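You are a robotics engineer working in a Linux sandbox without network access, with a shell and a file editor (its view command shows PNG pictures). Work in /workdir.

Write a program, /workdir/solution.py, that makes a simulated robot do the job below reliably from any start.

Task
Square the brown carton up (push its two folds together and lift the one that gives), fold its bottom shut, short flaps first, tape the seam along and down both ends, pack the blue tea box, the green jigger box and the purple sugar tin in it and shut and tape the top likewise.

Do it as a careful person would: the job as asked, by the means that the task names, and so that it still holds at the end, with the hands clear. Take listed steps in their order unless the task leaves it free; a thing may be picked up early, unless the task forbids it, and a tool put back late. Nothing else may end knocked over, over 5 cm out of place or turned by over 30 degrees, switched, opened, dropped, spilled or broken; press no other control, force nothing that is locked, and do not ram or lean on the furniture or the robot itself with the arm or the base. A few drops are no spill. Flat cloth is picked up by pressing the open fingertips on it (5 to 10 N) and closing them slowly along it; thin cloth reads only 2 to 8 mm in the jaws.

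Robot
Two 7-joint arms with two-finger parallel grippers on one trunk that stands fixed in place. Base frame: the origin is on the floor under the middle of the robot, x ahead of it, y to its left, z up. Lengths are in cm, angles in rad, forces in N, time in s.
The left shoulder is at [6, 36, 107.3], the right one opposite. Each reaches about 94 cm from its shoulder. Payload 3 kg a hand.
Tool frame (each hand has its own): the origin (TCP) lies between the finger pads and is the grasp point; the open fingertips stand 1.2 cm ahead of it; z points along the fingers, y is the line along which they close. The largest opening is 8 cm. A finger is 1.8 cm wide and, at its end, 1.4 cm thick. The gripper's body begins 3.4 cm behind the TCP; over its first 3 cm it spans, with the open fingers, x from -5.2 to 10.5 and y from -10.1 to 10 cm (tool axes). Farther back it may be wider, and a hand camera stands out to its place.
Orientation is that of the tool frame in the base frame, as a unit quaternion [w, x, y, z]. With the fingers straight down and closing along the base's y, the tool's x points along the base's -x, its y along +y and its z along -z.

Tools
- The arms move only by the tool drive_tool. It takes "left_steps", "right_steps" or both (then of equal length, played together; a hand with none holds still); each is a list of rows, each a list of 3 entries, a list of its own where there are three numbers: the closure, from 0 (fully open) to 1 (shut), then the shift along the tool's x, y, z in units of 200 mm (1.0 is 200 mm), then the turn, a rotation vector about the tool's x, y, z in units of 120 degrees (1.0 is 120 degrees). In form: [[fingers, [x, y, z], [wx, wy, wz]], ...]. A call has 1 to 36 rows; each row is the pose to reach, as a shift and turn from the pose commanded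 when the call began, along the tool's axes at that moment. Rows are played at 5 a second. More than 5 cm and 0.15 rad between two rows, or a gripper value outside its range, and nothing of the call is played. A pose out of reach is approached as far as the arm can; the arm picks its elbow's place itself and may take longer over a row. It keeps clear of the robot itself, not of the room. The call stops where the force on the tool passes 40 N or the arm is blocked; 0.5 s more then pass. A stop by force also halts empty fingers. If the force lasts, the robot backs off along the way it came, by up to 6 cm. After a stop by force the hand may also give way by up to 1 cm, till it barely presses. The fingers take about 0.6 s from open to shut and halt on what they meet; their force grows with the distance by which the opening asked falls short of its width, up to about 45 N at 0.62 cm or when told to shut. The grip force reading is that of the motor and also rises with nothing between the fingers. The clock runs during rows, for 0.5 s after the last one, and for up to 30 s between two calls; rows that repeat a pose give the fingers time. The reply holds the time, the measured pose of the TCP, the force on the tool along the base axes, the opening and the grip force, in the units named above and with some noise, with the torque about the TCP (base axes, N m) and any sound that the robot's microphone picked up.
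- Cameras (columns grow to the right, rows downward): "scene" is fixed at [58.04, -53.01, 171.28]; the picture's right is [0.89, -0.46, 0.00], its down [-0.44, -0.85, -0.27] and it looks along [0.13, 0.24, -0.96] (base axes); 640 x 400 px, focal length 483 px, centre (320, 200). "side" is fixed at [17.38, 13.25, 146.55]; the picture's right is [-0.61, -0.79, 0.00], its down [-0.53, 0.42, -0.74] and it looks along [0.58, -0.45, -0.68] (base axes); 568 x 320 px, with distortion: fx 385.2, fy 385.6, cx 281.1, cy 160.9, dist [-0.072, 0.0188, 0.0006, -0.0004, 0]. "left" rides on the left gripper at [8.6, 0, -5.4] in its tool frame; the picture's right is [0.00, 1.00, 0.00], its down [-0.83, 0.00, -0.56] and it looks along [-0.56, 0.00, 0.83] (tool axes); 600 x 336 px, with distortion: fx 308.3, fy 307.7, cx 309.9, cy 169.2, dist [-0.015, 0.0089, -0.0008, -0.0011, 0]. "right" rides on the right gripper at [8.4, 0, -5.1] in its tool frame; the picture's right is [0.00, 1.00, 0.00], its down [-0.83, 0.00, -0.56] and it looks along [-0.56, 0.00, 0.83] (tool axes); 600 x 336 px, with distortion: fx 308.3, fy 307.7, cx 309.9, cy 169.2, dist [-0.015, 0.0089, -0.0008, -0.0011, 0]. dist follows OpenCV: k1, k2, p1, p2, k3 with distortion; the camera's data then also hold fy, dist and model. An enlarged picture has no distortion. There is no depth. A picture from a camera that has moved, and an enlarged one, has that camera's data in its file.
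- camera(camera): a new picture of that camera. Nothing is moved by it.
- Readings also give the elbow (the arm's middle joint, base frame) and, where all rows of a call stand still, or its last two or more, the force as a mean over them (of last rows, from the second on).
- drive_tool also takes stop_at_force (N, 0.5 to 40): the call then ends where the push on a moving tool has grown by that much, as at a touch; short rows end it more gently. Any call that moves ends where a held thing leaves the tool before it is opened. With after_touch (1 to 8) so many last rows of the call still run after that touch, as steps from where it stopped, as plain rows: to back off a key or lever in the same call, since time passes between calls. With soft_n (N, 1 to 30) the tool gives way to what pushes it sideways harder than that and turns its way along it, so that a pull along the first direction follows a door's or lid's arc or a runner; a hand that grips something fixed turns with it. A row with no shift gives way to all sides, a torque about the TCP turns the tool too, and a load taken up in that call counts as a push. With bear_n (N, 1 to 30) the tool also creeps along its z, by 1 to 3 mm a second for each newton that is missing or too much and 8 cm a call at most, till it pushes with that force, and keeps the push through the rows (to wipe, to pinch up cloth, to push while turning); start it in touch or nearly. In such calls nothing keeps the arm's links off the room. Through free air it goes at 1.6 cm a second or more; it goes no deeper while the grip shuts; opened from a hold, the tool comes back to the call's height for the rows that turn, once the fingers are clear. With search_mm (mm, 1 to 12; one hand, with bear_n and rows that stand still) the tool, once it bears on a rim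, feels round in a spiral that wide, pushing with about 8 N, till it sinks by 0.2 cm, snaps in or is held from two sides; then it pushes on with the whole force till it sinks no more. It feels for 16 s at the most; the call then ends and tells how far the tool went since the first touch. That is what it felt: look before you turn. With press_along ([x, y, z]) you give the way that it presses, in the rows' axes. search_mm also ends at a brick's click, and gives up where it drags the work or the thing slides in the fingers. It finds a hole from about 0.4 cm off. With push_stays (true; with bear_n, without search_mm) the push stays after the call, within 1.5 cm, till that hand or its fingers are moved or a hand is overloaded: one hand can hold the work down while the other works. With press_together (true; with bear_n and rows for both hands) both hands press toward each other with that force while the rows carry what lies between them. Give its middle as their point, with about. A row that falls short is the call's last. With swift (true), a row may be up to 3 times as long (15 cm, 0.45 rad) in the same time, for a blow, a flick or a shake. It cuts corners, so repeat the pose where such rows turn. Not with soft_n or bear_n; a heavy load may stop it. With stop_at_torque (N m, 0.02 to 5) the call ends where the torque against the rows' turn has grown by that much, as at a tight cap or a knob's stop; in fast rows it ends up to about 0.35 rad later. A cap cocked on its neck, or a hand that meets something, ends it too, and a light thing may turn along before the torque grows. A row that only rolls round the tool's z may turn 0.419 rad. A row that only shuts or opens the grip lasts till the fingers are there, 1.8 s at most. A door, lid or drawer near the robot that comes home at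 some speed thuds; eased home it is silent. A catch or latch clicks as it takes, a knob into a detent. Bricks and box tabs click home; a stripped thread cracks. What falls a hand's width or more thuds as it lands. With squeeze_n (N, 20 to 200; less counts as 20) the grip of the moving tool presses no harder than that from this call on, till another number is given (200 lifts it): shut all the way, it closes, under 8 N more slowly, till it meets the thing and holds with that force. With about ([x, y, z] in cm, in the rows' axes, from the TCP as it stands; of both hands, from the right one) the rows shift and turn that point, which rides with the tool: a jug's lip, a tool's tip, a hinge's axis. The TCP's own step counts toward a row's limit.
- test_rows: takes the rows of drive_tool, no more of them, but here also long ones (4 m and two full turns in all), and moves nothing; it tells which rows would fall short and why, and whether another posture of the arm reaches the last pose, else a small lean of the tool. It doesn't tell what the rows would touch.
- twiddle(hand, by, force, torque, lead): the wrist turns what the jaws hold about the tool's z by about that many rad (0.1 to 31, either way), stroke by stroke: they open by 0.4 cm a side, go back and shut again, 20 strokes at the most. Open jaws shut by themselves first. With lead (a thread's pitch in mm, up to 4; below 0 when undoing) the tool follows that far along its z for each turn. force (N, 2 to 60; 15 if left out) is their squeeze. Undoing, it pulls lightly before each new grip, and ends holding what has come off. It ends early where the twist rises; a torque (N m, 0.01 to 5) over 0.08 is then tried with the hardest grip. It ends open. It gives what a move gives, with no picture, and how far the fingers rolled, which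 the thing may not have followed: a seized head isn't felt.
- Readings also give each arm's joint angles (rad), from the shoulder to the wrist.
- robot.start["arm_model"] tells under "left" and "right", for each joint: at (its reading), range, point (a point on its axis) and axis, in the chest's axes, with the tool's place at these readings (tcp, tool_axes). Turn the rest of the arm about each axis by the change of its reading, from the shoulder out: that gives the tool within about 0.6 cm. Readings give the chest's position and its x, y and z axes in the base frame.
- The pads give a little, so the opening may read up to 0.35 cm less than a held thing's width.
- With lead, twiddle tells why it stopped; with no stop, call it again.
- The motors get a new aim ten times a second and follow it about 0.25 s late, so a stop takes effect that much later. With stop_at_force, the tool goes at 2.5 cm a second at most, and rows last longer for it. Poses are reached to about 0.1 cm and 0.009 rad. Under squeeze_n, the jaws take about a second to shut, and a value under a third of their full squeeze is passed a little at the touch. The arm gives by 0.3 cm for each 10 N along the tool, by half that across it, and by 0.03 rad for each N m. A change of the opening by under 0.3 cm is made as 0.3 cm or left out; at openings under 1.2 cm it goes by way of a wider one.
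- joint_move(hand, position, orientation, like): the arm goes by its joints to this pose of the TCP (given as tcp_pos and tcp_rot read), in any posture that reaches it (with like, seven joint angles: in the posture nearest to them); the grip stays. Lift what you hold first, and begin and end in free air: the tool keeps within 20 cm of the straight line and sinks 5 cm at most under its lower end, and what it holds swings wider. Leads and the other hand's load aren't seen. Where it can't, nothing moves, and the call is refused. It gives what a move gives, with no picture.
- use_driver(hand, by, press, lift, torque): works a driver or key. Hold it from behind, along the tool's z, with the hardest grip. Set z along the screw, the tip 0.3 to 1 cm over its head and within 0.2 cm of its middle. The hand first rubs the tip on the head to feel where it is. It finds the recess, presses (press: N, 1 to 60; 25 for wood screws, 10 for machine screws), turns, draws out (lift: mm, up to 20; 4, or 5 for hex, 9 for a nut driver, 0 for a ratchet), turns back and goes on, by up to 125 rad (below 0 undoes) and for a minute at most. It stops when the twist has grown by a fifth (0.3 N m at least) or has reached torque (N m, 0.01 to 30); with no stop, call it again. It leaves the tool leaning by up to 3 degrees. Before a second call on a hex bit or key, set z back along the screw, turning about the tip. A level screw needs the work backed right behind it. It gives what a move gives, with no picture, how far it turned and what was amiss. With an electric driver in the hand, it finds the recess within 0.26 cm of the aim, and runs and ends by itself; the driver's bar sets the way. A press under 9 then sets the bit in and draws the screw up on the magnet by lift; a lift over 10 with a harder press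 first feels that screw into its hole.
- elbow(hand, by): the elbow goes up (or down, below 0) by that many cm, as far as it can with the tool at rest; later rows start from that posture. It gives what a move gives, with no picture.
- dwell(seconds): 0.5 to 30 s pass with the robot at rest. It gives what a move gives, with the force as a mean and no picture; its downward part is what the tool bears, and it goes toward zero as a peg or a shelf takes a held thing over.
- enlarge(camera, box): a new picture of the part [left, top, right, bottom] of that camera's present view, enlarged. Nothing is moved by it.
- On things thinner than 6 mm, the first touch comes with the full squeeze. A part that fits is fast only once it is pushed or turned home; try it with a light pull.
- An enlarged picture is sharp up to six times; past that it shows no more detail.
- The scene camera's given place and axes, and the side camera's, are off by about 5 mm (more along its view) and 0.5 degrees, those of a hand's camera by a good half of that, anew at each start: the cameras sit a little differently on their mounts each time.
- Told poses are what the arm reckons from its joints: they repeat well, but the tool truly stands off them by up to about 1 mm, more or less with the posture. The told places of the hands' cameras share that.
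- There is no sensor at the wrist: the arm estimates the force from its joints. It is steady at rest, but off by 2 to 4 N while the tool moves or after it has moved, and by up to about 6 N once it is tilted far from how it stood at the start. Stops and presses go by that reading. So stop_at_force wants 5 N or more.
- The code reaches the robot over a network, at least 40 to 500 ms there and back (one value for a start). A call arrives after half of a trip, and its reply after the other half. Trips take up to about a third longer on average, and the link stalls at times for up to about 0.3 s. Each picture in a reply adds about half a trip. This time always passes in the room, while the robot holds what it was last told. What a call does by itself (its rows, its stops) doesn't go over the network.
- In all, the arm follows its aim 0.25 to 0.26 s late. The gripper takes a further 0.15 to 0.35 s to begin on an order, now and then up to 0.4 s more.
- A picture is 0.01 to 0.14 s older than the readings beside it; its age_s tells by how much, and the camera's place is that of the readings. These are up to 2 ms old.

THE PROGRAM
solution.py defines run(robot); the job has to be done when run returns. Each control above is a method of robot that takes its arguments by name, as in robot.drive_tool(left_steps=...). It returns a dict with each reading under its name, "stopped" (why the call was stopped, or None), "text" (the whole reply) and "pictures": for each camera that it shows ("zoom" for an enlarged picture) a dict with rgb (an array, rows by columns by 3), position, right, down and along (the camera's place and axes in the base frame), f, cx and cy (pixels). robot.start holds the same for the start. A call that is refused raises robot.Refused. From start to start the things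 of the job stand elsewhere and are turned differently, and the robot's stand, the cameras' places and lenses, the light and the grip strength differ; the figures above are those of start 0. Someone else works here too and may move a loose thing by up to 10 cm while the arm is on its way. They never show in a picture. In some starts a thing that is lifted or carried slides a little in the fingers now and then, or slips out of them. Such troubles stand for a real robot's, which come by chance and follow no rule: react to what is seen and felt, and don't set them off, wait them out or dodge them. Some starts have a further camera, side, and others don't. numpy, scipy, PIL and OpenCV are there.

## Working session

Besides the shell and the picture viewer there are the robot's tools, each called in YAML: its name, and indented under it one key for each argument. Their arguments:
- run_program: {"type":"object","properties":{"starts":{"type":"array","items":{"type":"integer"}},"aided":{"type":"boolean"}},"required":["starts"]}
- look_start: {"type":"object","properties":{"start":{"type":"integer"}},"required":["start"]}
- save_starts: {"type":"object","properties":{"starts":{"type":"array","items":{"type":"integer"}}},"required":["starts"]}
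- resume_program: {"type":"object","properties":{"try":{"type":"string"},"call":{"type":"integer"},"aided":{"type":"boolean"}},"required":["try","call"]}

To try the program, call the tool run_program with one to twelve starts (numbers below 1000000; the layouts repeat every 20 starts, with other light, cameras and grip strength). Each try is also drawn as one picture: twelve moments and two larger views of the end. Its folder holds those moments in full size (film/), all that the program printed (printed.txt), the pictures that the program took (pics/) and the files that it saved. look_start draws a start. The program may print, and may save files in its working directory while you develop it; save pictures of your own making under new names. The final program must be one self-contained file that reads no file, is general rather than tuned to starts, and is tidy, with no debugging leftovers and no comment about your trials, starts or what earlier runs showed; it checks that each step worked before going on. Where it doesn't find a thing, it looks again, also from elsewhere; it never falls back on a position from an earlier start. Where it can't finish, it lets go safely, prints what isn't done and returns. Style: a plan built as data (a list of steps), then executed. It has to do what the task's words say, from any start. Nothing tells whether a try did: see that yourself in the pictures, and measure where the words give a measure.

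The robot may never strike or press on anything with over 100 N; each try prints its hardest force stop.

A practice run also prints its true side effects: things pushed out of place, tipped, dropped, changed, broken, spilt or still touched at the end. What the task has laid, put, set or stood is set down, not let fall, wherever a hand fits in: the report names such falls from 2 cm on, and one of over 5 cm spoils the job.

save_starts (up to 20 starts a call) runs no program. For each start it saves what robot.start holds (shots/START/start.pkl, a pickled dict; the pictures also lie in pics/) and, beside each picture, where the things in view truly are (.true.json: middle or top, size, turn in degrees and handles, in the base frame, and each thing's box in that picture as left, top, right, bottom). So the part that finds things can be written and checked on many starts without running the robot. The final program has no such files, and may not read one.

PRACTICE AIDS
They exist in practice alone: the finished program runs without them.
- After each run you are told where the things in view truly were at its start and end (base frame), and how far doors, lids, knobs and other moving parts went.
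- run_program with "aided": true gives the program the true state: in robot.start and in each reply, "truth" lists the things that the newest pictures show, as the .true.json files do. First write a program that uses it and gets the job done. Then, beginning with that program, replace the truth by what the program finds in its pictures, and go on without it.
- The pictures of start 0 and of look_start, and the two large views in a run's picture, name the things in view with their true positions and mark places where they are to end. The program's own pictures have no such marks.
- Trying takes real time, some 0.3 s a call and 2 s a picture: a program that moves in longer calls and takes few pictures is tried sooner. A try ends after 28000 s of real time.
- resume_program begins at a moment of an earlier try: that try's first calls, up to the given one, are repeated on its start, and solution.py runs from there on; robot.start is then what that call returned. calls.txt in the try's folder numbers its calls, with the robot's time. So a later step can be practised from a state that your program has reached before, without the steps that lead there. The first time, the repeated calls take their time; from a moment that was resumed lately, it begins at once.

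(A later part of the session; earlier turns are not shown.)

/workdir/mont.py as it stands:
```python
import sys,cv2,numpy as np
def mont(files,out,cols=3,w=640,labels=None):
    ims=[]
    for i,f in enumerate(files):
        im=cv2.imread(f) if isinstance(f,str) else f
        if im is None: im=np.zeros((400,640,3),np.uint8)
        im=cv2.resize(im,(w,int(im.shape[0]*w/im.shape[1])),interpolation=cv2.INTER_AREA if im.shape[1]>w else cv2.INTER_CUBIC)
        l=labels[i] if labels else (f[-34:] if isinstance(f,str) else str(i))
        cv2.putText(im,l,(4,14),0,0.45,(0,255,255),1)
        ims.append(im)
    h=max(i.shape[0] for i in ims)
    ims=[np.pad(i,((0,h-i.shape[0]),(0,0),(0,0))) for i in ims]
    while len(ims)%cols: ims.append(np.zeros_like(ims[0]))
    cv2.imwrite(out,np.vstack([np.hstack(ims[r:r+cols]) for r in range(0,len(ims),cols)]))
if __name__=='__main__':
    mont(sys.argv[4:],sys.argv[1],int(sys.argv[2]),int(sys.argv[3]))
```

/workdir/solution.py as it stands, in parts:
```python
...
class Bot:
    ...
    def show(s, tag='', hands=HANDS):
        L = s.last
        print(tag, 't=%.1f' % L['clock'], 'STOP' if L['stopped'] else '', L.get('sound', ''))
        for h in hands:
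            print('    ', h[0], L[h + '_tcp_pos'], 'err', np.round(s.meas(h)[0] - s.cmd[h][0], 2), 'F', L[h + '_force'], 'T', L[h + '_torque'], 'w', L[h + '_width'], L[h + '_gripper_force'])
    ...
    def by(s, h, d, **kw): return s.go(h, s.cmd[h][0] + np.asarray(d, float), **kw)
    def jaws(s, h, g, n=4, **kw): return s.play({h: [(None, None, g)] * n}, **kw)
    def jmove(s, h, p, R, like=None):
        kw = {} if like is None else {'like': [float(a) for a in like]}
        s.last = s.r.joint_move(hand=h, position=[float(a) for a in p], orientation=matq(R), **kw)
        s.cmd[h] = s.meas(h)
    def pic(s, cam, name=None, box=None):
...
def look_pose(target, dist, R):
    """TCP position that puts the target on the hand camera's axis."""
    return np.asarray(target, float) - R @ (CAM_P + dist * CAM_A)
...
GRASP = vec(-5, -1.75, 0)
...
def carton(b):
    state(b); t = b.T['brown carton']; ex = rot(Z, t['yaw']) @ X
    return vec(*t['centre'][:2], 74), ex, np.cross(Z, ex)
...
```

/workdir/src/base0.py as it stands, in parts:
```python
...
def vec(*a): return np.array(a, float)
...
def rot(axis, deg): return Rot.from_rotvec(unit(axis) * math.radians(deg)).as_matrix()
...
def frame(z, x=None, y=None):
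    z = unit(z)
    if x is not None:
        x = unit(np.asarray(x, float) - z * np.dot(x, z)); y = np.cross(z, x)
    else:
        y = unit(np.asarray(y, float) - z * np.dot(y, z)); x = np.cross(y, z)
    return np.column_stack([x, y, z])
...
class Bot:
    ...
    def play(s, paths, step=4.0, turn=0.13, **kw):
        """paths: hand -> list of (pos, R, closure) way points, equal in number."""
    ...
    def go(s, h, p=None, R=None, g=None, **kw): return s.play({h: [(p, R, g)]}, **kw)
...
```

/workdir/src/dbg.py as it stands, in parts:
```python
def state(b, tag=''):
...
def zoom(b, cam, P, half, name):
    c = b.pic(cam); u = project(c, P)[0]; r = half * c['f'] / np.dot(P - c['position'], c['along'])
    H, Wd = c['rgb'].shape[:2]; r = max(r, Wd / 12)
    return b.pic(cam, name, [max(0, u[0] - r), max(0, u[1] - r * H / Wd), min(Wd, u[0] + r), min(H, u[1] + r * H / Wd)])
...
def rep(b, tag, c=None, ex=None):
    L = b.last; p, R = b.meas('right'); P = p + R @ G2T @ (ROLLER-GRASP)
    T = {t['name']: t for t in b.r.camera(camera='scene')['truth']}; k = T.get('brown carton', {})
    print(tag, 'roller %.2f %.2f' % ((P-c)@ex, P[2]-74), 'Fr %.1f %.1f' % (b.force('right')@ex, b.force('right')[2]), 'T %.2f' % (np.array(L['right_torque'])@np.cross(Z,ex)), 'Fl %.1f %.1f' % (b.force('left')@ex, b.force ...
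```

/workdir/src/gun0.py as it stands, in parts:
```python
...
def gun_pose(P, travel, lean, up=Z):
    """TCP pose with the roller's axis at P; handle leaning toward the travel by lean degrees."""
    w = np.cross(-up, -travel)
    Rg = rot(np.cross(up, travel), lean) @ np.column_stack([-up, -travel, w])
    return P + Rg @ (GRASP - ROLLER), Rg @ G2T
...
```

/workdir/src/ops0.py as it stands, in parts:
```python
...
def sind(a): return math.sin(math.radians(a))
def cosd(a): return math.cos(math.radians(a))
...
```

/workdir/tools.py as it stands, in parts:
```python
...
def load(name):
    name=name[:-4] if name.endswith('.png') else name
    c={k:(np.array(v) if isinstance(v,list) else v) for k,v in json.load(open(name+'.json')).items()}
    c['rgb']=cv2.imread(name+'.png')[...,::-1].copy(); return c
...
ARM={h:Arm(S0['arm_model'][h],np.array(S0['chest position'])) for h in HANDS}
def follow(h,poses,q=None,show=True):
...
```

View /workdir/v/m.png

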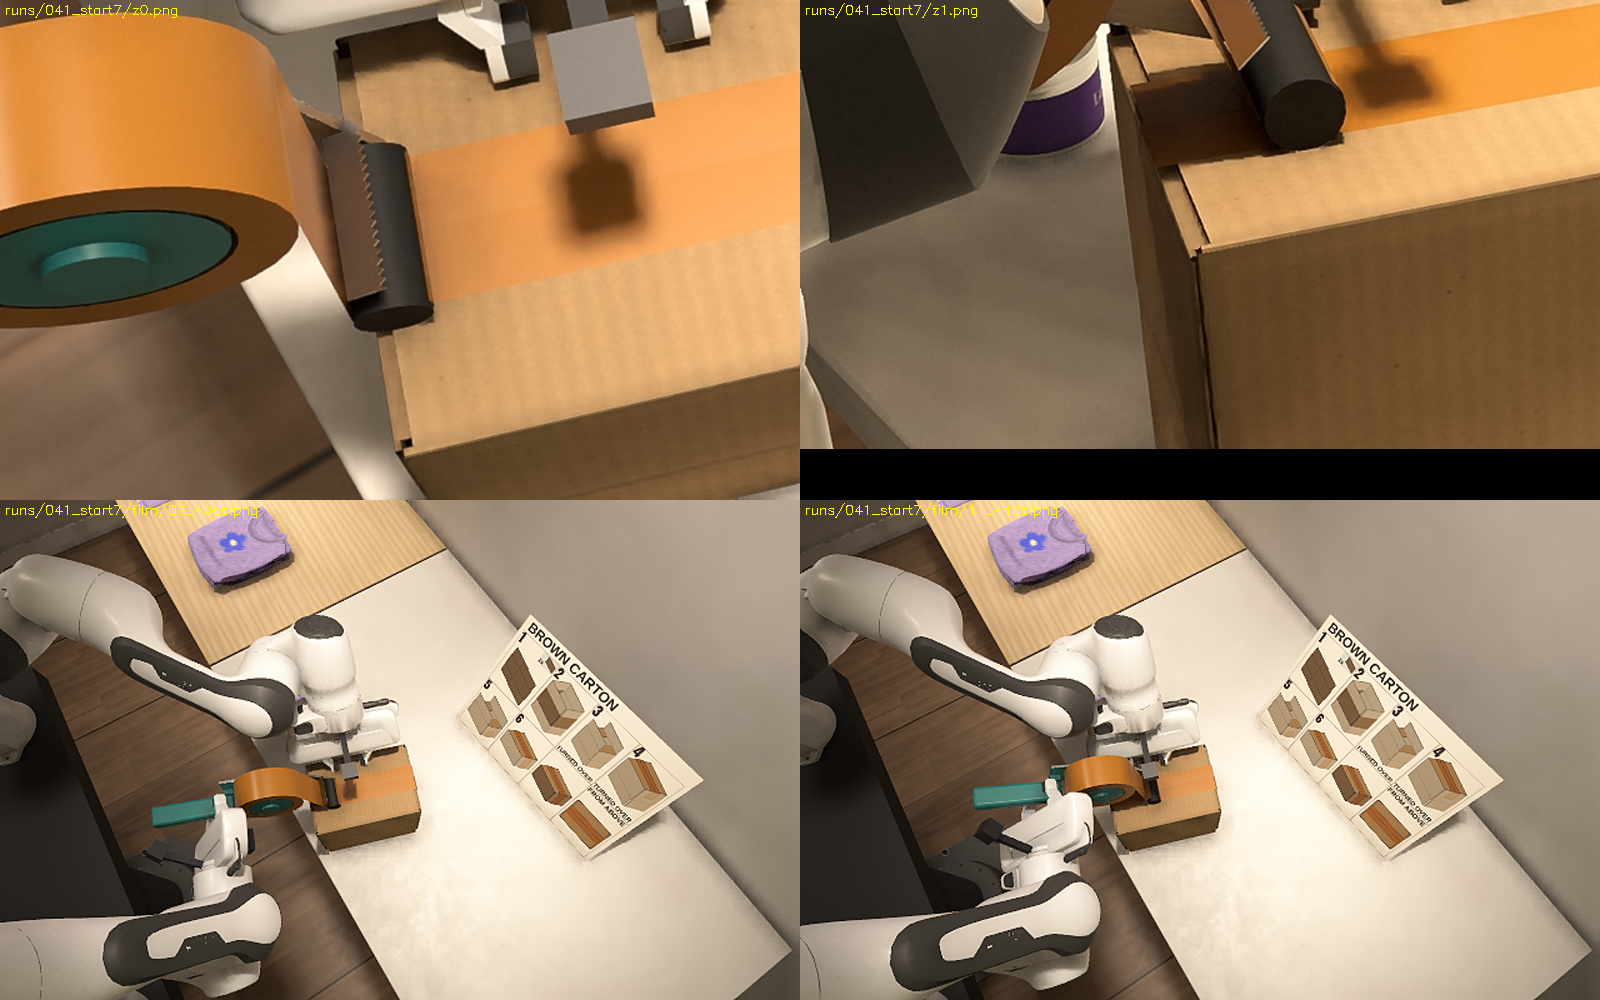

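```bash
cd /workdir
cat > src/e24.py <<'E'
def run(robot):
    b = Bot(robot); b.grip = {'left': .5, 'right': 1}
    c = vec(66.15,-24.9,74); ex = rot(Z,-19.5) @ X; ey = np.cross(Z,ex)
    W = lambda x,y,z: c + x*ex + y*ey + z*Z
    g = lambda x,z,l: gun_pose(W(x,0,z), -ex, l)
    b.cmd['right'] = g(-8,17.75,45)
    b.play({'left': [(W(-1.5,8,22), rot(ex,-25)@frame(-Z, x=-ey)), (W(-1.5,5,19),)]}); b.go('left', W(-1.5,5,17.95), step=.2); rep(b,'held',c,ex)
    b.play({'right': [g(-10,17.9,50), g(-12.2,17.9,55)]}, step=.4); rep(b,'out',c,ex)
    b.play({'right': [g(-12.2,15.8,55)]}, step=.4); rep(b,'below',c,ex); zoom(b, 'side', W(-9,0,14), 12, 'z0')
    b.play({'right': [g(-10.6,15.6,55)]}, step=.3); rep(b,'wall',c,ex)
    for z in (13,10):
        b.play({'right': [g(-10.6,z,55)]}, step=.5); rep(b,'down',c,ex)
    zoom(b, 'side', W(-9,0,13), 12, 'z1')
    for l in (45,40,35,30):
        x = -9.85 + .4 - max(1.2, 2.6*cosd(l) - 1.15*sind(l))
        b.play({'right': [g(x,10,l)]}, turn=.04); rep(b,'lean %d'%l,c,ex)
    zoom(b, 'side', W(-9,0,13), 12, 'z2')
    for x in (-13,-16):
        b.play({'right': [g(x,10,30)]}, step=.5); rep(b,'away',c,ex)
    zoom(b, 'side', W(-9,0,13), 12, 'z3'); state(b)
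E
./mk e24
```

```text
(no output)
```

resume_program:
  try: "038_start7"
  call: 210
  aided: true

```text
start 7: the program ran to its end; ended at 454 s after 35 calls; force stops 0; side effects: kit carton back bottom is still touched; kit tape gun is still touched; picture: runs/042_start7/film.png
truly, at the start (base frame, cm): brown carton middle [65.2, -26.4, 74.2], turned -83.0 degrees; blue tea box middle [75.6, -5.8, 76.1], turned 95.0 degrees; brown carton inside top [60.8, -27.0, 80.8], turned -83.0 degrees; green jigger box middle [76.8, 15.2, 76.1], turned 19.0 degrees; purple sugar tin middle [66.3, 5.7, 76.0], turned 93.0 degrees; brown carton left bottom flap middle [56.9, -24.5, 74.8], turned to 0.0 degrees (shut 90.0, open 0.0); brown carton front bottom flap middle [56.9, -27.5, 74.2], turned to 0.0 degrees (shut 90.0, open 0.0); brown carton back bottom flap middle [58.6, -40.4, 75.0], turned to 0.0 degrees (shut 90.0, open 0.0); brown carton left wall middle [64.8, -23.4, 74.8], turned to 2.0 degrees (shut 90.0, open 0.0); brown carton right bottom flap middle [59.4, -43.3, 74.4], turned to -0.0 degrees (shut 90.0, open 0.0); brown carton back wall middle [66.9, -39.3, 75.0], turned to 178.0 degrees (shut 90.0, open 0.0); brown carton right wall middle [67.3, -42.3, 74.4], turned to 2.0 degrees (shut 90.0, open 0.0); brown carton left top flap middle [72.8, -22.4, 74.8], turned to 0.0 degrees (shut 90.0, open 0.0); brown carton front top flap middle [73.5, -25.3, 74.2], turned to 0.0 degrees (shut 90.0, open 0.0); brown carton back top flap middle [75.2, -38.2, 75.0], turned to 0.0 degrees (shut 90.0, open 0.0)
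truly, at the end (base frame, cm): brown carton middle [65.4, -31.1, 85.6], turned -14.0 degrees; blue tea box middle [75.6, -5.8, 76.1], turned 95.0 degrees; brown carton inside top [67.0, -24.6, 90.1], turned -14.0 degrees; green jigger box middle [76.8, 15.2, 76.1], turned 19.0 degrees; purple sugar tin middle [66.3, 5.7, 76.0], turned 93.0 degrees; brown carton back bottom flap middle [68.0, -21.4, 90.7], turned to 90.3 degrees (shut 90.0, open 0.0); brown carton left bottom flap middle [60.9, -23.1, 90.3], turned to 90.0 degrees (shut 90.0, open 0.0); brown carton back wall middle [68.9, -18.2, 85.6], turned to 91.1 degrees (shut 90.0, open 0.0); teal tape gun middle [48.3, -18.5, 99.1], turned -21.0 degrees; brown carton front bottom flap middle [66.2, -27.9, 90.7], turned to 90.3 degrees (shut 90.0, open 0.0); brown carton right bottom flap middle [73.3, -26.1, 90.3], turned to 90.0 degrees (shut 90.0, open 0.0); brown carton left wall middle [57.7, -22.2, 85.6], turned to 88.9 degrees (shut 90.0, open 0.0); brown carton right wall middle [76.5, -27.0, 85.6], turned to 88.9 degrees (shut 90.0, open 0.0); brown carton back top flap middle [68.9, -18.2, 77.3], turned to 0.6 degrees (shut 90.0, open 0.0); brown carton left top flap middle [57.7, -22.2, 77.7], turned to 0.0 degrees (shut 90.0, open 0.0); brown carton front top flap middle [65.4, -31.0, 77.3], turned to 0.9 degrees (shut 90.0, open 0.0)
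truly, parts that move: brown carton left bottom flap turns from 90 (shut) to 0 (open) degrees: 0 at the start, 0 to 90 on the way, 90 at the end; brown carton front bottom flap turns from 90 (shut) to 0 (open) degrees: 0 at the start, 0 to 90.3 on the way, 90.3 at the end; brown carton back bottom flap turns from 90 (shut) to 0 (open) degrees: 0 at the start, 0 to 90.4 on the way, 90.3 at the end; brown carton left wall turns from 90 (shut) to 0 (open) degrees: 2 at the start, 2 to 88.9 on the way, 88.9 at the end; brown carton right bottom flap turns from 90 (shut) to 0 (open) degrees: -0 at the start, -0 to 90 on the way, 90 at the end; brown carton back wall turns from 90 (shut) to 0 (open) degrees: 178 at the start, 91.1 to 178 on the way, 91.1 at the end; brown carton right wall turns from 90 (shut) to 0 (open) degrees: 2 at the start, 2 to 88.9 on the way, 88.9 at the end; brown carton left top flap turns from 90 (shut) to 0 (open) degrees: 0 at the start, 0 to 0 on the way, 0 at the end
held roller -8.43 18.34 Fr 2.8 -3.6 T -0.40 Fl -2.0 6.3 w 2.19 None [63.9, -31.1, 85.6] -19.0 90
out roller -12.70 18.38 Fr 3.8 -8.6 T 0.13 Fl -1.0 6.1 w 2.2 None [63.9, -31.1, 85.6] -19.0 90
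below roller -12.77 16.27 Fr 2.1 -6.2 T 0.29 Fl -1.3 6.5 w 2.2 None [63.9, -31.1, 85.6] -19.0 90
wall roller -11.26 15.98 Fr 0.2 -9.6 T 0.37 Fl -0.9 6.2 w 2.2 None [63.9, -31.1, 85.6] -19.0 90
down roller -11.21 13.54 Fr 0.2 -6.4 T 0.24 Fl -0.8 6.3 w 2.2 None [63.9, -31.1, 85.6] -19.0 90
down roller -11.19 10.59 Fr 2.2 -5.7 T 0.31 Fl -1.1 6.5 w 2.2 None [63.9, -31.1, 85.6] -19.0 90
lean 45 roller -11.37 10.52 Fr 0.5 -8.4 T 0.26 Fl -1.3 6.7 w 2.2 None [63.9, -31.1, 85.6] -19.0 90
lean 40 roller -11.45 10.48 Fr 0.5 -9.2 T 0.43 Fl 1.2 5.5 w 2.2 None [64.0, -31.1, 85.6] -19.0 90
lean 35 roller -11.97 10.44 Fr -6.0 -5.4 T 0.69 Fl 3.7 5.3 w 2.2 None [64.2, -31.1, 85.6] -19.0 90
lean 30 roller -12.00 10.57 Fr -4.0 -6.7 T 0.45 Fl 3.5 5.6 w 2.2 None [65.4, -31.1, 85.6] -14.0 90
away roller -13.78 10.55 Fr 2.6 -7.3 T 0.18 Fl 1.9 5.8 w 2.2 None [65.4, -31.1, 85.6] -14.0 90
away roller -16.62 10.61 Fr 3.5 -9.2 T 0.20 Fl 2.0 5.6 w 2.2 snap [65.4, -31.1, 85.6] -14.0 90
==  t=452 bb=90 fb=90 lb=90 rb=90 bt=1 ft=1 lt=0 bw=91 lw=89 rw=89 | carton [65.4, -31.1, 85.6] -14.0 90 | ape gun [48.3, -18.5, 99.1] -21.0 90
```

```bash
cd /workdir; python3 mont.py v/m.png 2 800 runs/042_start7/z[0-3].png
```

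```text
(no output)
```

View /workdir/v/m.png

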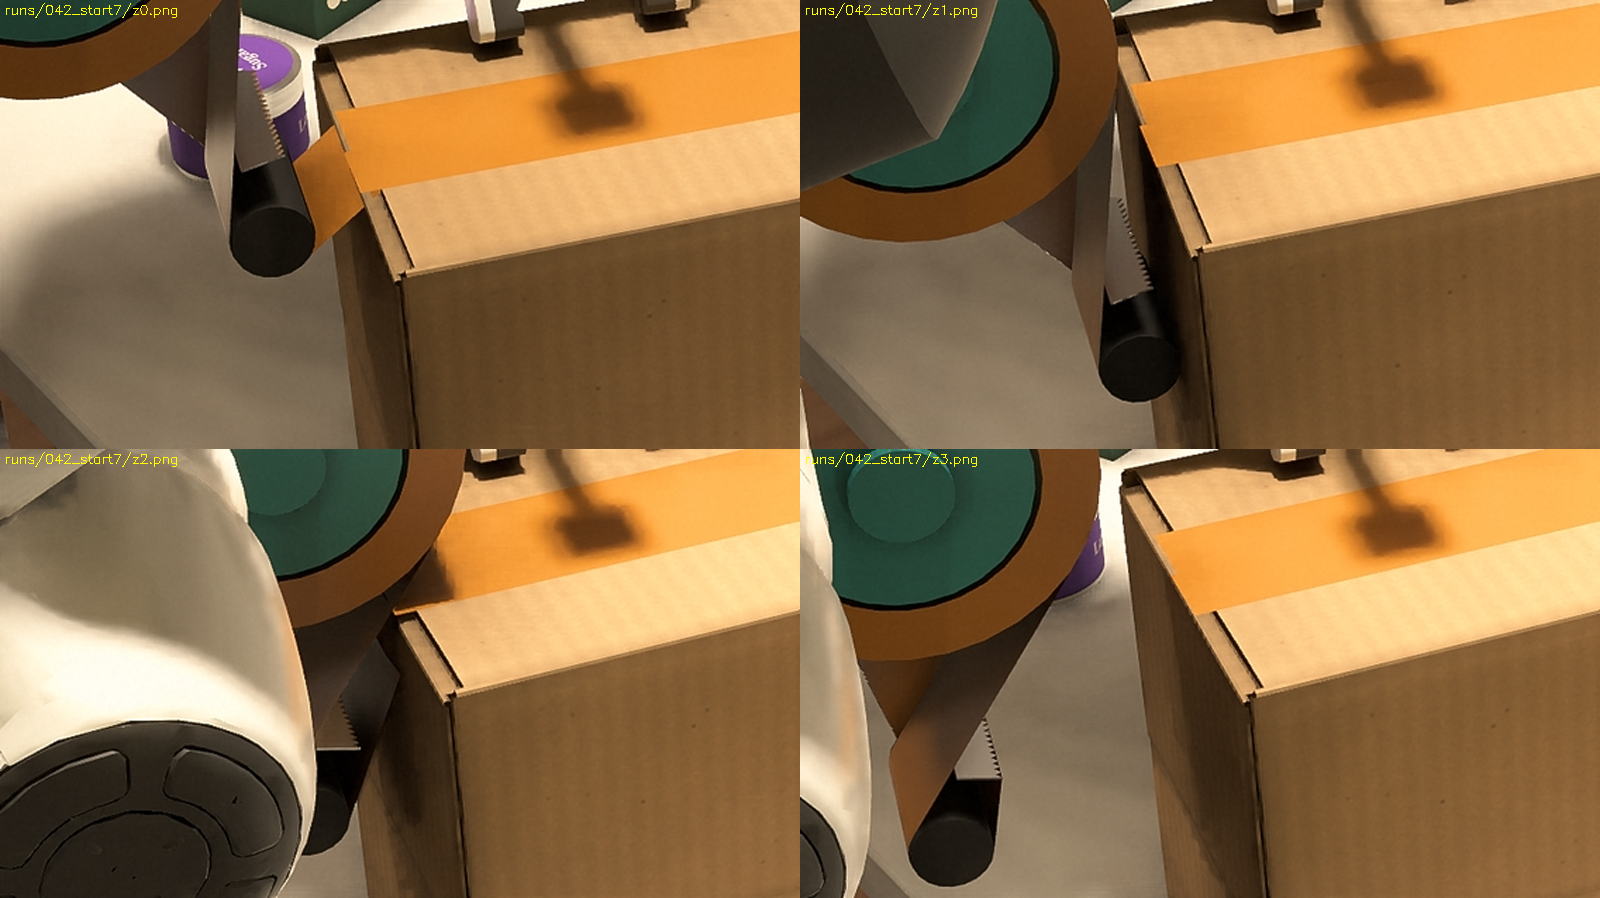

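```bash
cd /workdir; python3 -c "
from tools import *
ims=[]
for n in ('z1','z2','z3'):
    c=load('runs/042_start7/'+n); im=c['rgb'][...,::-1]; H,W=im.shape[:2]
    im=im[:, int(W*.1):int(W*.65)]
    ims.append(cv2.resize((255*(im/255.)**.55).astype(np.uint8),None,fx=1.7*568/W,fy=1.7*568/W,interpolation=cv2.INTER_CUBIC))
cv2.imwrite('v/m.png',np.hstack(ims)); print(H,W)
"; cat runs/042_start7/calls.txt | tail -36 | cut -c1-150
```

```text
319 568
210 417.4 s camera
211 421.3 s drive_tool
212 423.2 s drive_tool
213 423.5 s camera
214 428.2 s drive_tool
215 428.4 s camera
216 430.5 s drive_tool
217 430.8 s camera
218 431.2 s camera
219 431.5 s enlarge
220 433.6 s drive_tool
221 433.9 s camera
222 436.0 s drive_tool
223 436.2 s camera
224 438.3 s drive_tool
225 438.5 s camera
226 438.9 s camera
227 439.2 s enlarge
228 441.2 s drive_tool
229 441.5 s camera
230 442.9 s drive_tool
231 443.2 s camera
232 444.7 s drive_tool
233 444.9 s camera
234 446.4 s drive_tool
235 446.7 s camera
236 447.0 s camera
237 447.4 s enlarge
238 449.1 s drive_tool
239 449.4 s camera
240 451.6 s drive_tool
241 452.0 s camera
242 452.3 s camera
243 452.7 s enlarge
244 453.1 s camera
245 453.4 s camera
```

View /workdir/v/m.png

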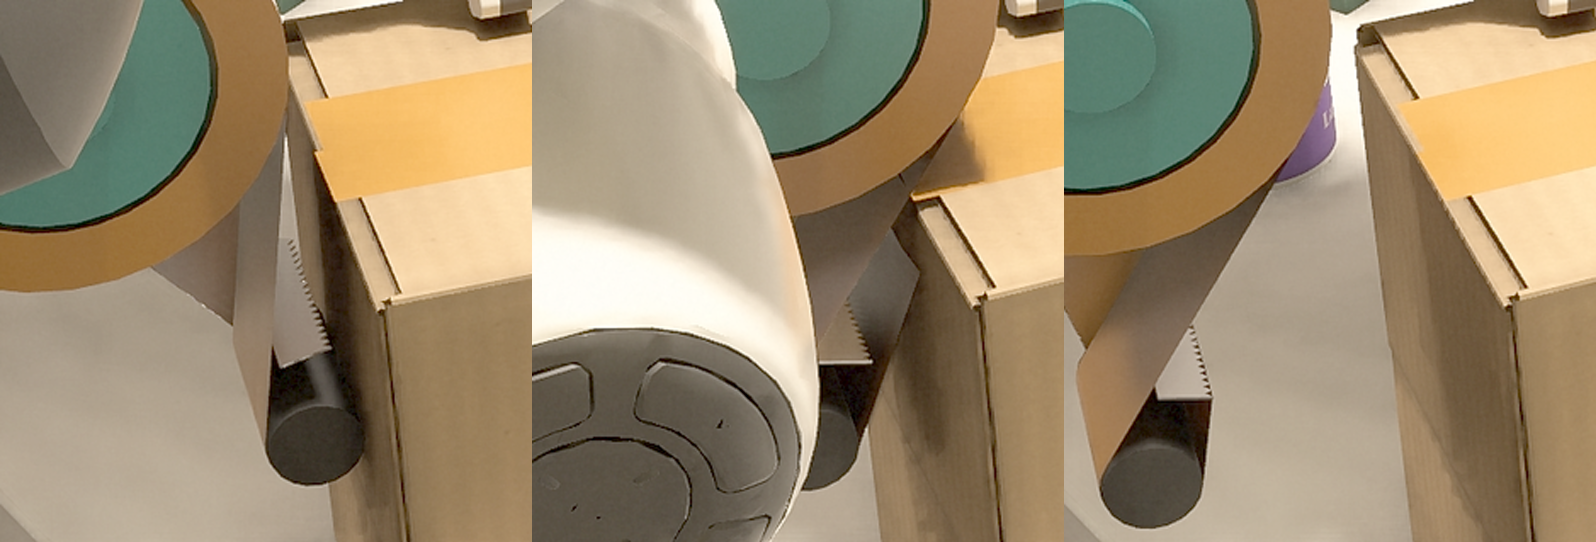

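```bash
cd /workdir; cat > src/e25.py <<'E'
def run(robot):
    b = Bot(robot); b.grip = {'left': .5, 'right': 1}
    c = vec(66.15,-24.9,74); ex = rot(Z,-19.5) @ X; ey = np.cross(Z,ex)
    W = lambda x,y,z: c + x*ex + y*ey + z*Z
    g = lambda x,z,l: gun_pose(W(x,0,z), -ex, l)
    b.cmd['right'] = g(-10.6,15.6,55)
    b.play({'right': [g(-10.2,15.4,55), g(-10.2,10.5,55)]}, step=.5); rep(b,'down',c,ex); zoom(b, 'side', W(-9,0,13), 10, 'z0')
    for x in (-11,-12,-13,-14,-15,-16,-17,-18,-20):
        b.play({'right': [g(x,10.5,55)]}, step=.5); rep(b,'away',c,ex)
        if x in (-13,-16,-20): zoom(b, 'side', W(-11,0,13), 10, 'z%d' % -x)
E
./mk e25
```

```text
(no output)
```

resume_program:
  try: "042_start7"
  call: 220
  aided: true

```text
start 7: the program ran to its end; ended at 456 s after 28 calls; force stops 0; side effects: kit carton back bottom is still touched; kit tape gun is still touched; picture: runs/043_start7/film.png
truly, at the start (base frame, cm): brown carton middle [65.2, -26.4, 74.2], turned -83.0 degrees; blue tea box middle [75.6, -5.8, 76.1], turned 95.0 degrees; brown carton inside top [60.8, -27.0, 80.8], turned -83.0 degrees; green jigger box middle [76.8, 15.2, 76.1], turned 19.0 degrees; purple sugar tin middle [66.3, 5.7, 76.0], turned 93.0 degrees; brown carton left bottom flap middle [56.9, -24.5, 74.8], turned to 0.0 degrees (shut 90.0, open 0.0); brown carton front bottom flap middle [56.9, -27.5, 74.2], turned to 0.0 degrees (shut 90.0, open 0.0); brown carton back bottom flap middle [58.6, -40.4, 75.0], turned to 0.0 degrees (shut 90.0, open 0.0); brown carton left wall middle [64.8, -23.4, 74.8], turned to 2.0 degrees (shut 90.0, open 0.0); brown carton right bottom flap middle [59.4, -43.3, 74.4], turned to -0.0 degrees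 (shut 90.0, open 0.0); brown carton back wall middle [66.9, -39.3, 75.0], turned to 178.0 degrees (shut 90.0, open 0.0); brown carton right wall middle [67.3, -42.3, 74.4], turned to 2.0 degrees (shut 90.0, open 0.0); brown carton left top flap middle [72.8, -22.4, 74.8], turned to 0.0 degrees (shut 90.0, open 0.0); brown carton front top flap middle [73.5, -25.3, 74.2], turned to 0.0 degrees (shut 90.0, open 0.0); brown carton back top flap middle [75.2, -38.2, 75.0], turned to 0.0 degrees (shut 90.0, open 0.0)
truly, at the end (base frame, cm): brown carton middle [64.1, -31.1, 85.6], turned -18.0 degrees; blue tea box middle [75.6, -5.8, 76.1], turned 95.0 degrees; brown carton inside top [66.2, -24.8, 90.1], turned -18.0 degrees; green jigger box middle [76.8, 15.2, 76.1], turned 19.0 degrees; purple sugar tin middle [66.3, 5.7, 76.0], turned 93.0 degrees; brown carton back bottom flap middle [67.5, -21.6, 90.7], turned to 90.3 degrees (shut 90.0, open 0.0); brown carton back wall middle [68.5, -18.5, 85.6], turned to 91.1 degrees (shut 90.0, open 0.0); brown carton left bottom flap middle [60.3, -22.8, 90.3], turned to 90.0 degrees (shut 90.0, open 0.0); teal tape gun middle [38.9, -15.1, 97.3], turned -20.0 degrees; brown carton front bottom flap middle [65.2, -27.9, 90.7], turned to 90.3 degrees (shut 90.0, open 0.0); brown carton right bottom flap middle [72.4, -26.7, 90.3], turned to 90.0 degrees (shut 90.0, open 0.0); brown carton left wall middle [57.1, -21.7, 85.6], turned to 88.9 degrees (shut 90.0, open 0.0); brown carton right wall middle [75.5, -27.8, 85.6], turned to 88.9 degrees (shut 90.0, open 0.0); brown carton back top flap middle [68.5, -18.5, 77.3], turned to 0.5 degrees (shut 90.0, open 0.0); brown carton left top flap middle [57.1, -21.7, 77.7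], turned to 0.0 degrees (shut 90.0, open 0.0); brown carton front top flap middle [64.2, -31.0, 77.3], turned to 1.4 degrees (shut 90.0, open 0.0)
truly, parts that move: brown carton left bottom flap turns from 90 (shut) to 0 (open) degrees: 0 at the start, 0 to 90 on the way, 90 at the end; brown carton front bottom flap turns from 90 (shut) to 0 (open) degrees: 0 at the start, 0 to 90.3 on the way, 90.3 at the end; brown carton back bottom flap turns from 90 (shut) to 0 (open) degrees: 0 at the start, 0 to 90.4 on the way, 90.3 at the end; brown carton left wall turns from 90 (shut) to 0 (open) degrees: 2 at the start, 2 to 88.9 on the way, 88.9 at the end; brown carton right bottom flap turns from 90 (shut) to 0 (open) degrees: -0 at the start, -0 to 90 on the way, 90 at the end; brown carton back wall turns from 90 (shut) to 0 (open) degrees: 178 at the start, 91.1 to 178 on the way, 91.1 at the end; brown carton right wall turns from 90 (shut) to 0 (open) degrees: 2 at the start, 2 to 88.9 on the way, 88.9 at the end; brown carton left top flap turns from 90 (shut) to 0 (open) degrees: 0 at the start, 0 to 0 on the way, 0 at the end
down roller -11.02 10.83 Fr -1.1 -7.8 T 0.53 Fl 2.0 6.2 w 2.2 rip [64.2, -31.1, 85.6] -18.0 90
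away roller -11.58 11.05 Fr 4.0 -7.2 T 0.21 Fl 1.7 6.2 w 2.2 None [64.2, -31.1, 85.6] -18.0 90
away roller -12.62 11.07 Fr 1.0 -9.7 T 0.26 Fl 1.6 6.2 w 2.2 None [64.2, -31.1, 85.6] -18.0 90
away roller -13.61 11.15 Fr 1.0 -8.7 T 0.17 Fl 1.6 6.1 w 2.2 None [64.2, -31.1, 85.6] -18.0 90
away roller -14.62 11.15 Fr 2.0 -7.8 T 0.37 Fl 1.2 6.2 w 2.2 None [64.2, -31.1, 85.6] -18.0 90
away roller -15.64 11.21 Fr 1.9 -7.0 T 0.17 Fl 1.2 6.0 w 2.2 None [64.2, -31.1, 85.6] -18.0 90
away roller -16.57 11.13 Fr 1.6 -8.9 T 0.23 Fl 1.1 6.0 w 2.2 None [64.2, -31.1, 85.6] -18.0 90
away roller -17.70 11.09 Fr 2.0 -7.0 T 0.20 Fl 0.4 5.8 w 2.2 None [64.1, -31.1, 85.6] -18.0 90
away roller -18.59 11.19 Fr 3.8 -9.1 T 0.14 Fl 0.4 6.2 w 2.2 None [64.1, -31.1, 85.6] -18.0 90
away roller -20.72 11.21 Fr 1.9 -7.4 T 0.26 Fl -0.8 7.2 w 2.2 snap [64.1, -31.1, 85.6] -18.0 90
```

```bash
cd /workdir; cat > gam.py <<'E'
import sys,cv2,numpy as np
from mont import mont
cols,w,g=int(sys.argv[1]),int(sys.argv[2]),float(sys.argv[3])
mont('v/m.png',cols,w,sys.argv[4:]) if False else None
import subprocess; subprocess.run(['python3','mont.py','v/m.png',str(cols),str(w)]+sys.argv[4:])
im=cv2.imread('v/m.png'); cv2.imwrite('v/m.png',(255*(im/255.)**g).astype(np.uint8))
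E
python3 gam.py 2 700 .6 runs/043_start7/z{0,13,16,20}.png
```

```text
(no output)
```

View /workdir/v/m.png

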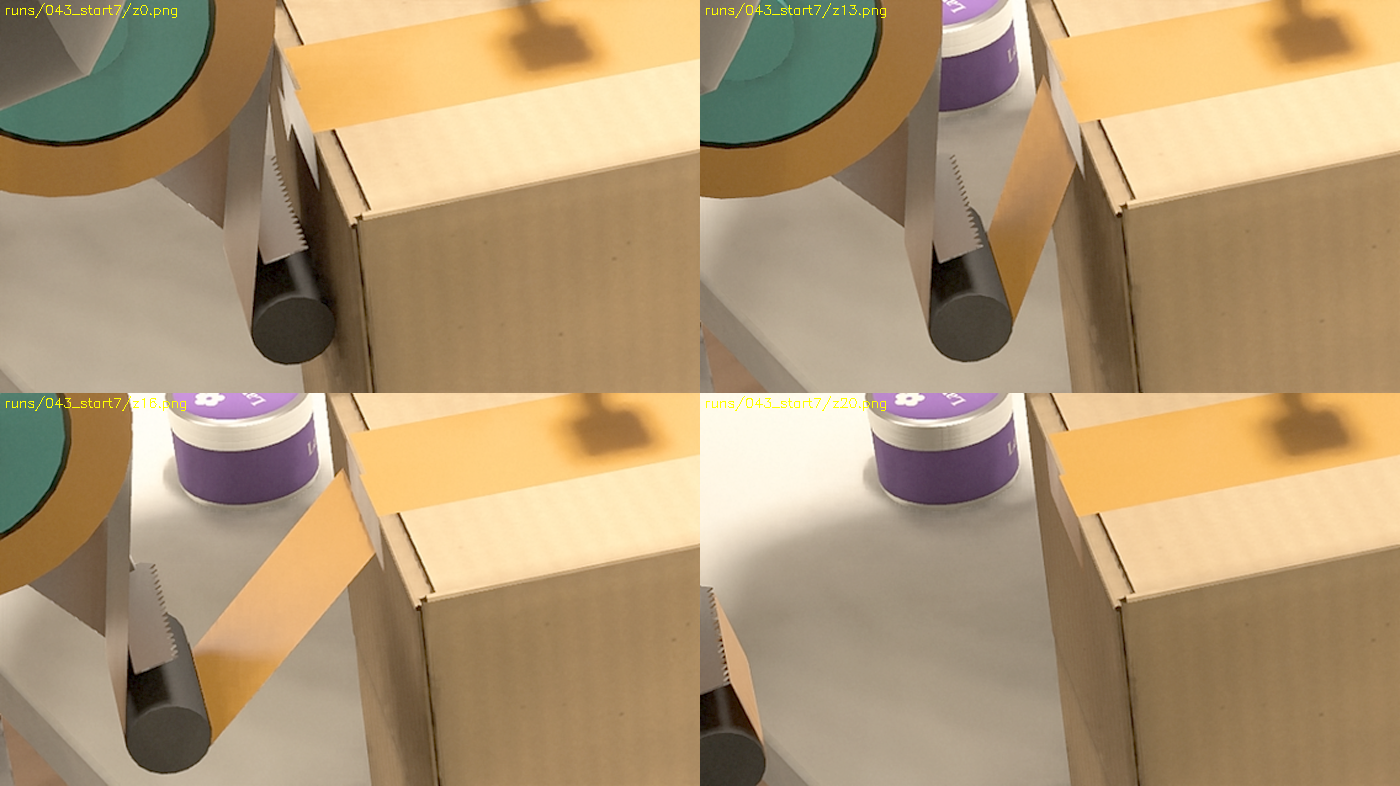

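```bash
cd /workdir
cat > src/e26.py <<'E'
def put_path(G, yaw):
    u = rot(Z,yaw) @ X; v = np.cross(Z,u)
    p = G + GRASP[0]*u + GRASP[1]*v; R = frame(-Z, x=-u)
    return p, R
def run(robot):
    b = Bot(robot); b.grip = {'left': .5, 'right': 1}
    c = vec(66.15,-24.9,74); ex = rot(Z,-19.5) @ X; ey = np.cross(Z,ex)
    W = lambda x,y,z: c + x*ex + y*ey + z*Z
    g = lambda x,z,l: gun_pose(W(x,0,z), -ex, l)
    b.cmd['right'] = g(-10.6,15.6,55)
    b.by('left', -Z*.6, step=.2); rep(b,'held',c,ex)
    b.play({'right': [g(-9.6,15.3,55)]}, step=.3); rep(b,'press',c,ex)
    b.play({'right': [g(-9.6,10.5,55)]}, step=.5); rep(b,'down',c,ex); zoom(b, 'side', W(-9,0,13), 10, 'z0')
    for x in (-12,-14,-16,-17,-18,-19,-20,-21,-22):
        b.play({'right': [g(x,10.5,55)]}, step=.5); rep(b,'away',c,ex)
        if x in (-14,): zoom(b, 'side', W(-11,0,13), 10, 'z%d' % -x)
        if b.last.get('heard') == 'snap': break
    b.by('left', Z*6); b.by('left', Z*5+ey*25)
    p, R = put_path(vec(75,-65.1,76.9), 10)
    b.play({'right': [g(-16,22,40), (vec(62,-42,114), g(0,0,0)[1]), (vec(60,-52,104), R), (vec(68,-66,90),), (p+Z*2,)]})
    b.go('right', p+Z*.1, step=.3); b.show(hands=['right']); b.jaws('right', .3); b.by('right', Z*20)
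    for k, (tgt, R) in enumerate(VIEWS(W, ex, ey)):
        b.go('right', b.cmd['right'][0]*vec(1,1,0)+Z*108); b.go('right', tgt*vec(1,1,0)+Z*108, R); b.go('right', tgt); b.pic('right', 'r%d' % k)
    state(b)
def VIEWS(W, ex, ey):
    R1 = rot(ey,-15) @ frame(-Z, x=-ex); R2 = frame(-Z, x=rot(Z,-50) @ ex)
    return [(look_pose(W(-9.85,0,13), 24, R1), R1), (look_pose(W(9.85,0,13), 26, R2), R2)]
E
./mk e26; python3 -c "
from tools import *
exec(open('solution.py').read())
c = vec(66.15,-24.9,74); ex = rot(Z,-19.5) @ X; ey = np.cross(Z,ex)
W = lambda x,y,z: c + x*ex + y*ey + z*Z
g = lambda x,z,l: gun_pose(W(x,0,z), -ex, l)
p, R = put_path(vec(75,-65.1,76.9), 10)
P=[g(-10,10.5,55),g(-22,10.5,55),g(-16,22,40), (vec(62,-42,114), g(0,0,0)[1]), (vec(60,-52,104), R), (vec(68,-66,90),R), (p,R),(p*vec(1,1,0)+Z*108,R)]
for t,R in VIEWS(W,ex,ey): P+=[(t*vec(1,1,0)+Z*108,R),(t,R),(t*vec(1,1,0)+Z*108,R)]
follow('right',P,np.array([-0.099, -0.07, 0.077, 2.723, 1.855, 1.433, -0.243])); print(ARM['right'].lo,ARM['right'].hi)
"
```

```text
[ 43.6 -16.9  98.1] err 0.00 margin 0.21 [-0.08 -0.05  0.1   2.83  1.91  1.45 -0.62] wrist [ 34. -35. 106.]
[ 32.3 -12.9  98.1] err 0.03 margin 0.05 [ 1.46 -1.41 -1.59  2.99  2.    0.17 -1.37] wrist [ 29. -34. 106.]
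[ 41.7 -16.3 112.7] err 0.00 margin 0.07 [ 1.64 -1.65 -1.11  2.69  2.   -0.27 -0.74] wrist [ 35. -36. 121.]
[ 62. -42. 114.] err 14.46 margin 0.05 [ 1.67 -1.63 -1.34  1.92  2.81 -0.53 -1.15] wrist [ 54. -58. 116.]
[ 60. -52. 104.] err 47.99 margin 0.05 [ 2.72 -0.27 -2.81  1.95  2.81 -0.53 -3.28] wrist [ 57. -42. 120.]
[ 68. -66.  90.] err 22.16 margin 0.05 [ 2.48 -0.76 -2.81  1.49  2.81 -0.53 -3.6 ] wrist [ 63. -62. 109.]
[ 70.4 -67.7  76.9] err 37.30 margin 0.05 [ 2.64 -1.03 -2.81  1.24  2.81 -0.53 -3.6 ] wrist [ 69. -56. 100.]
[ 70.4 -67.7 108. ] err 40.14 margin 0.05 [ 2.71 -0.46 -2.81  1.52  2.81 -0.53 -3.6 ] wrist [ 65. -47. 125.]
[ 48.8 -18.7 108. ] err 27.29 margin 0.05 [ 2.23  0.12 -1.74  2.24  2.81 -0.53 -2.09] wrist [ 43. -14. 122.]
[ 48.8 -18.7  99.8] err 11.98 margin 0.05 [ 0.86  0.12 -0.36  2.19  2.81 -0.53 -2.04] wrist [ 46. -13. 118.]
[ 48.8 -18.7 108. ] err 24.10 margin 0.05 [ 1.98  0.25 -1.62  2.18  2.81 -0.53 -2.49] wrist [ 46. -17. 124.]
[ 77.6 -33.9 108. ] err 48.08 margin 0.05 [ 0.81  0.61 -0.57  1.57  2.81 -0.53 -3.6 ] wrist [ 62. -14. 117.]
[ 77.6 -33.9 103.2] err 47.21 margin 0.05 [ 0.78  0.7  -0.55  1.54  2.81 -0.53 -3.6 ] wrist [ 63. -13. 113.]
[ 77.6 -33.9 108. ] err 48.08 margin 0.05 [ 0.81  0.61 -0.57  1.57  2.81 -0.53 -3.6 ] wrist [ 62. -14. 117.]
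[-2.86234 -1.72788 -2.86234  0.10472 -2.86234 -0.57596 -3.64774] [2.86234 1.72788 2.86234 3.03687 2.86234 3.12414 2.07694]
```

```bash
cd /workdir; python3 - <<'E'
s=open('src/e26.py').read()
s=s.replace("b.play({'right': [g(-16,22,40), (vec(62,-42,114), g(0,0,0)[1]), (vec(60,-52,104), R), (vec(68,-66,90),), (p+Z*2,)]})",
"b.play({'right': [g(-14,14,40), g(-13,22,20), (vec(62,-42,114), g(0,0,0)[1])]}); b.show(hands=['right']); b.jmove('right', vec(60,-55,106), R, [-.2,.1,0,2.1,0,1,-.3]); b.play({'right': [(vec(68,-66,90),), (p+Z*2,)]})")
s=s.replace("(-12,-14,-16,-17,-18,-19,-20,-21,-22)","(-12,-14,-16,-17,-18,-19,-20)")
open('src/e26.py','w').write(s)
E
./mk e26; python3 -c "
from tools import *
exec(open('solution.py').read())
c = vec(66.15,-24.9,74); ex = rot(Z,-19.5) @ X; ey = np.cross(Z,ex)
W = lambda x,y,z: c + x*ex + y*ey + z*Z
g = lambda x,z,l: gun_pose(W(x,0,z), -ex, l)
p, R = put_path(vec(75,-65.1,76.9), 10)
P=[g(-10,10.5,55),g(-20,10.5,55),g(-14,14,40), g(-13,22,20), (vec(62,-42,114), g(0,0,0)[1])]
follow('right',P,np.array([-0.099, -0.07, 0.077, 2.723, 1.855, 1.433, -0.243]))
P=[(vec(60,-55,106), R), (vec(68,-66,90),R), (p,R),(p*vec(1,1,0)+Z*108,R)]
for t,R in VIEWS(W,ex,ey): P+=[(t*vec(1,1,0)+Z*108,R),(t,R),(t*vec(1,1,0)+Z*108,R)]
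follow('right',P)
"
```

```text
[ 43.6 -16.9  98.1] err 0.00 margin 0.21 [-0.08 -0.05  0.1   2.83  1.91  1.45 -0.62] wrist [ 34. -35. 106.]
[ 34.2 -13.6  98.1] err 0.16 margin 0.05 [ 1.45 -1.26 -1.52  2.99  1.85  0.31 -1.14] wrist [ 29. -34. 107.]
[ 43.6 -16.9 104.7] err 0.00 margin 0.10 [ 1.41 -1.16 -1.32  2.83  1.52  0.34 -0.3 ] wrist [ 33. -35. 113.]
[ 50.5 -19.4 115.1] err 0.00 margin 0.25 [ 1.31 -0.93 -1.1   2.63  1.37  0.53  0.48] wrist [ 37. -37. 121.]
[ 62. -42. 114.] err 0.00 margin 0.45 [ 1.4  -0.74 -1.66  2.12  0.97  1.12  1.06] wrist [ 48. -59. 118.]
[ 60. -55. 106.] err 0.00 margin 0.91 [-0.16  0.09 -0.19  1.99  0.02  1.06 -0.53] wrist [ 52. -52. 127.]
[ 68. -66.  90.] err 0.00 margin 1.08 [-0.29  0.63 -0.19  1.63  0.14  0.9  -0.71] wrist [ 60. -62. 111.]
[ 70.4 -67.7  76.9] err 0.00 margin 0.78 [-0.33  0.94 -0.15  1.43  0.18  0.78 -0.73] wrist [ 63. -63.  98.]
[ 70.4 -67.7 108. ] err 0.00 margin 0.86 [-0.31  0.56 -0.2   1.25  0.11  1.34 -0.69] wrist [ 63. -63. 129.]
[ 48.8 -18.7 108. ] err 0.00 margin 0.55 [ 0.12 -0.38  0.3   2.49 -0.1   0.82  0.81] wrist [ 36. -21. 126.]
[ 48.8 -18.7  99.8] err 0.00 margin 0.44 [ 0.07 -0.25  0.35  2.6  -0.17  0.59  0.89] wrist [ 36. -22. 118.]
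[ 48.8 -18.7 108. ] err 0.00 margin 0.47 [ 0.09 -0.38  0.33  2.49 -0.08  0.82  0.8 ] wrist [ 36. -21. 126.]
[ 77.6 -33.9 108. ] err 0.00 margin 0.58 [-0.02  0.55  0.07  1.26 -0.04  1.33 -1.88] wrist [ 69. -34. 129.]
[ 77.6 -33.9 103.2] err 0.00 margin 1.16 [-0.03  0.57  0.07  1.36 -0.04  1.22 -1.88] wrist [ 69. -34. 124.]
[ 77.6 -33.9 108. ] err 0.00 margin 1.16 [-0.03  0.55  0.08  1.26 -0.04  1.33 -1.88] wrist [ 69. -34. 129.]
```

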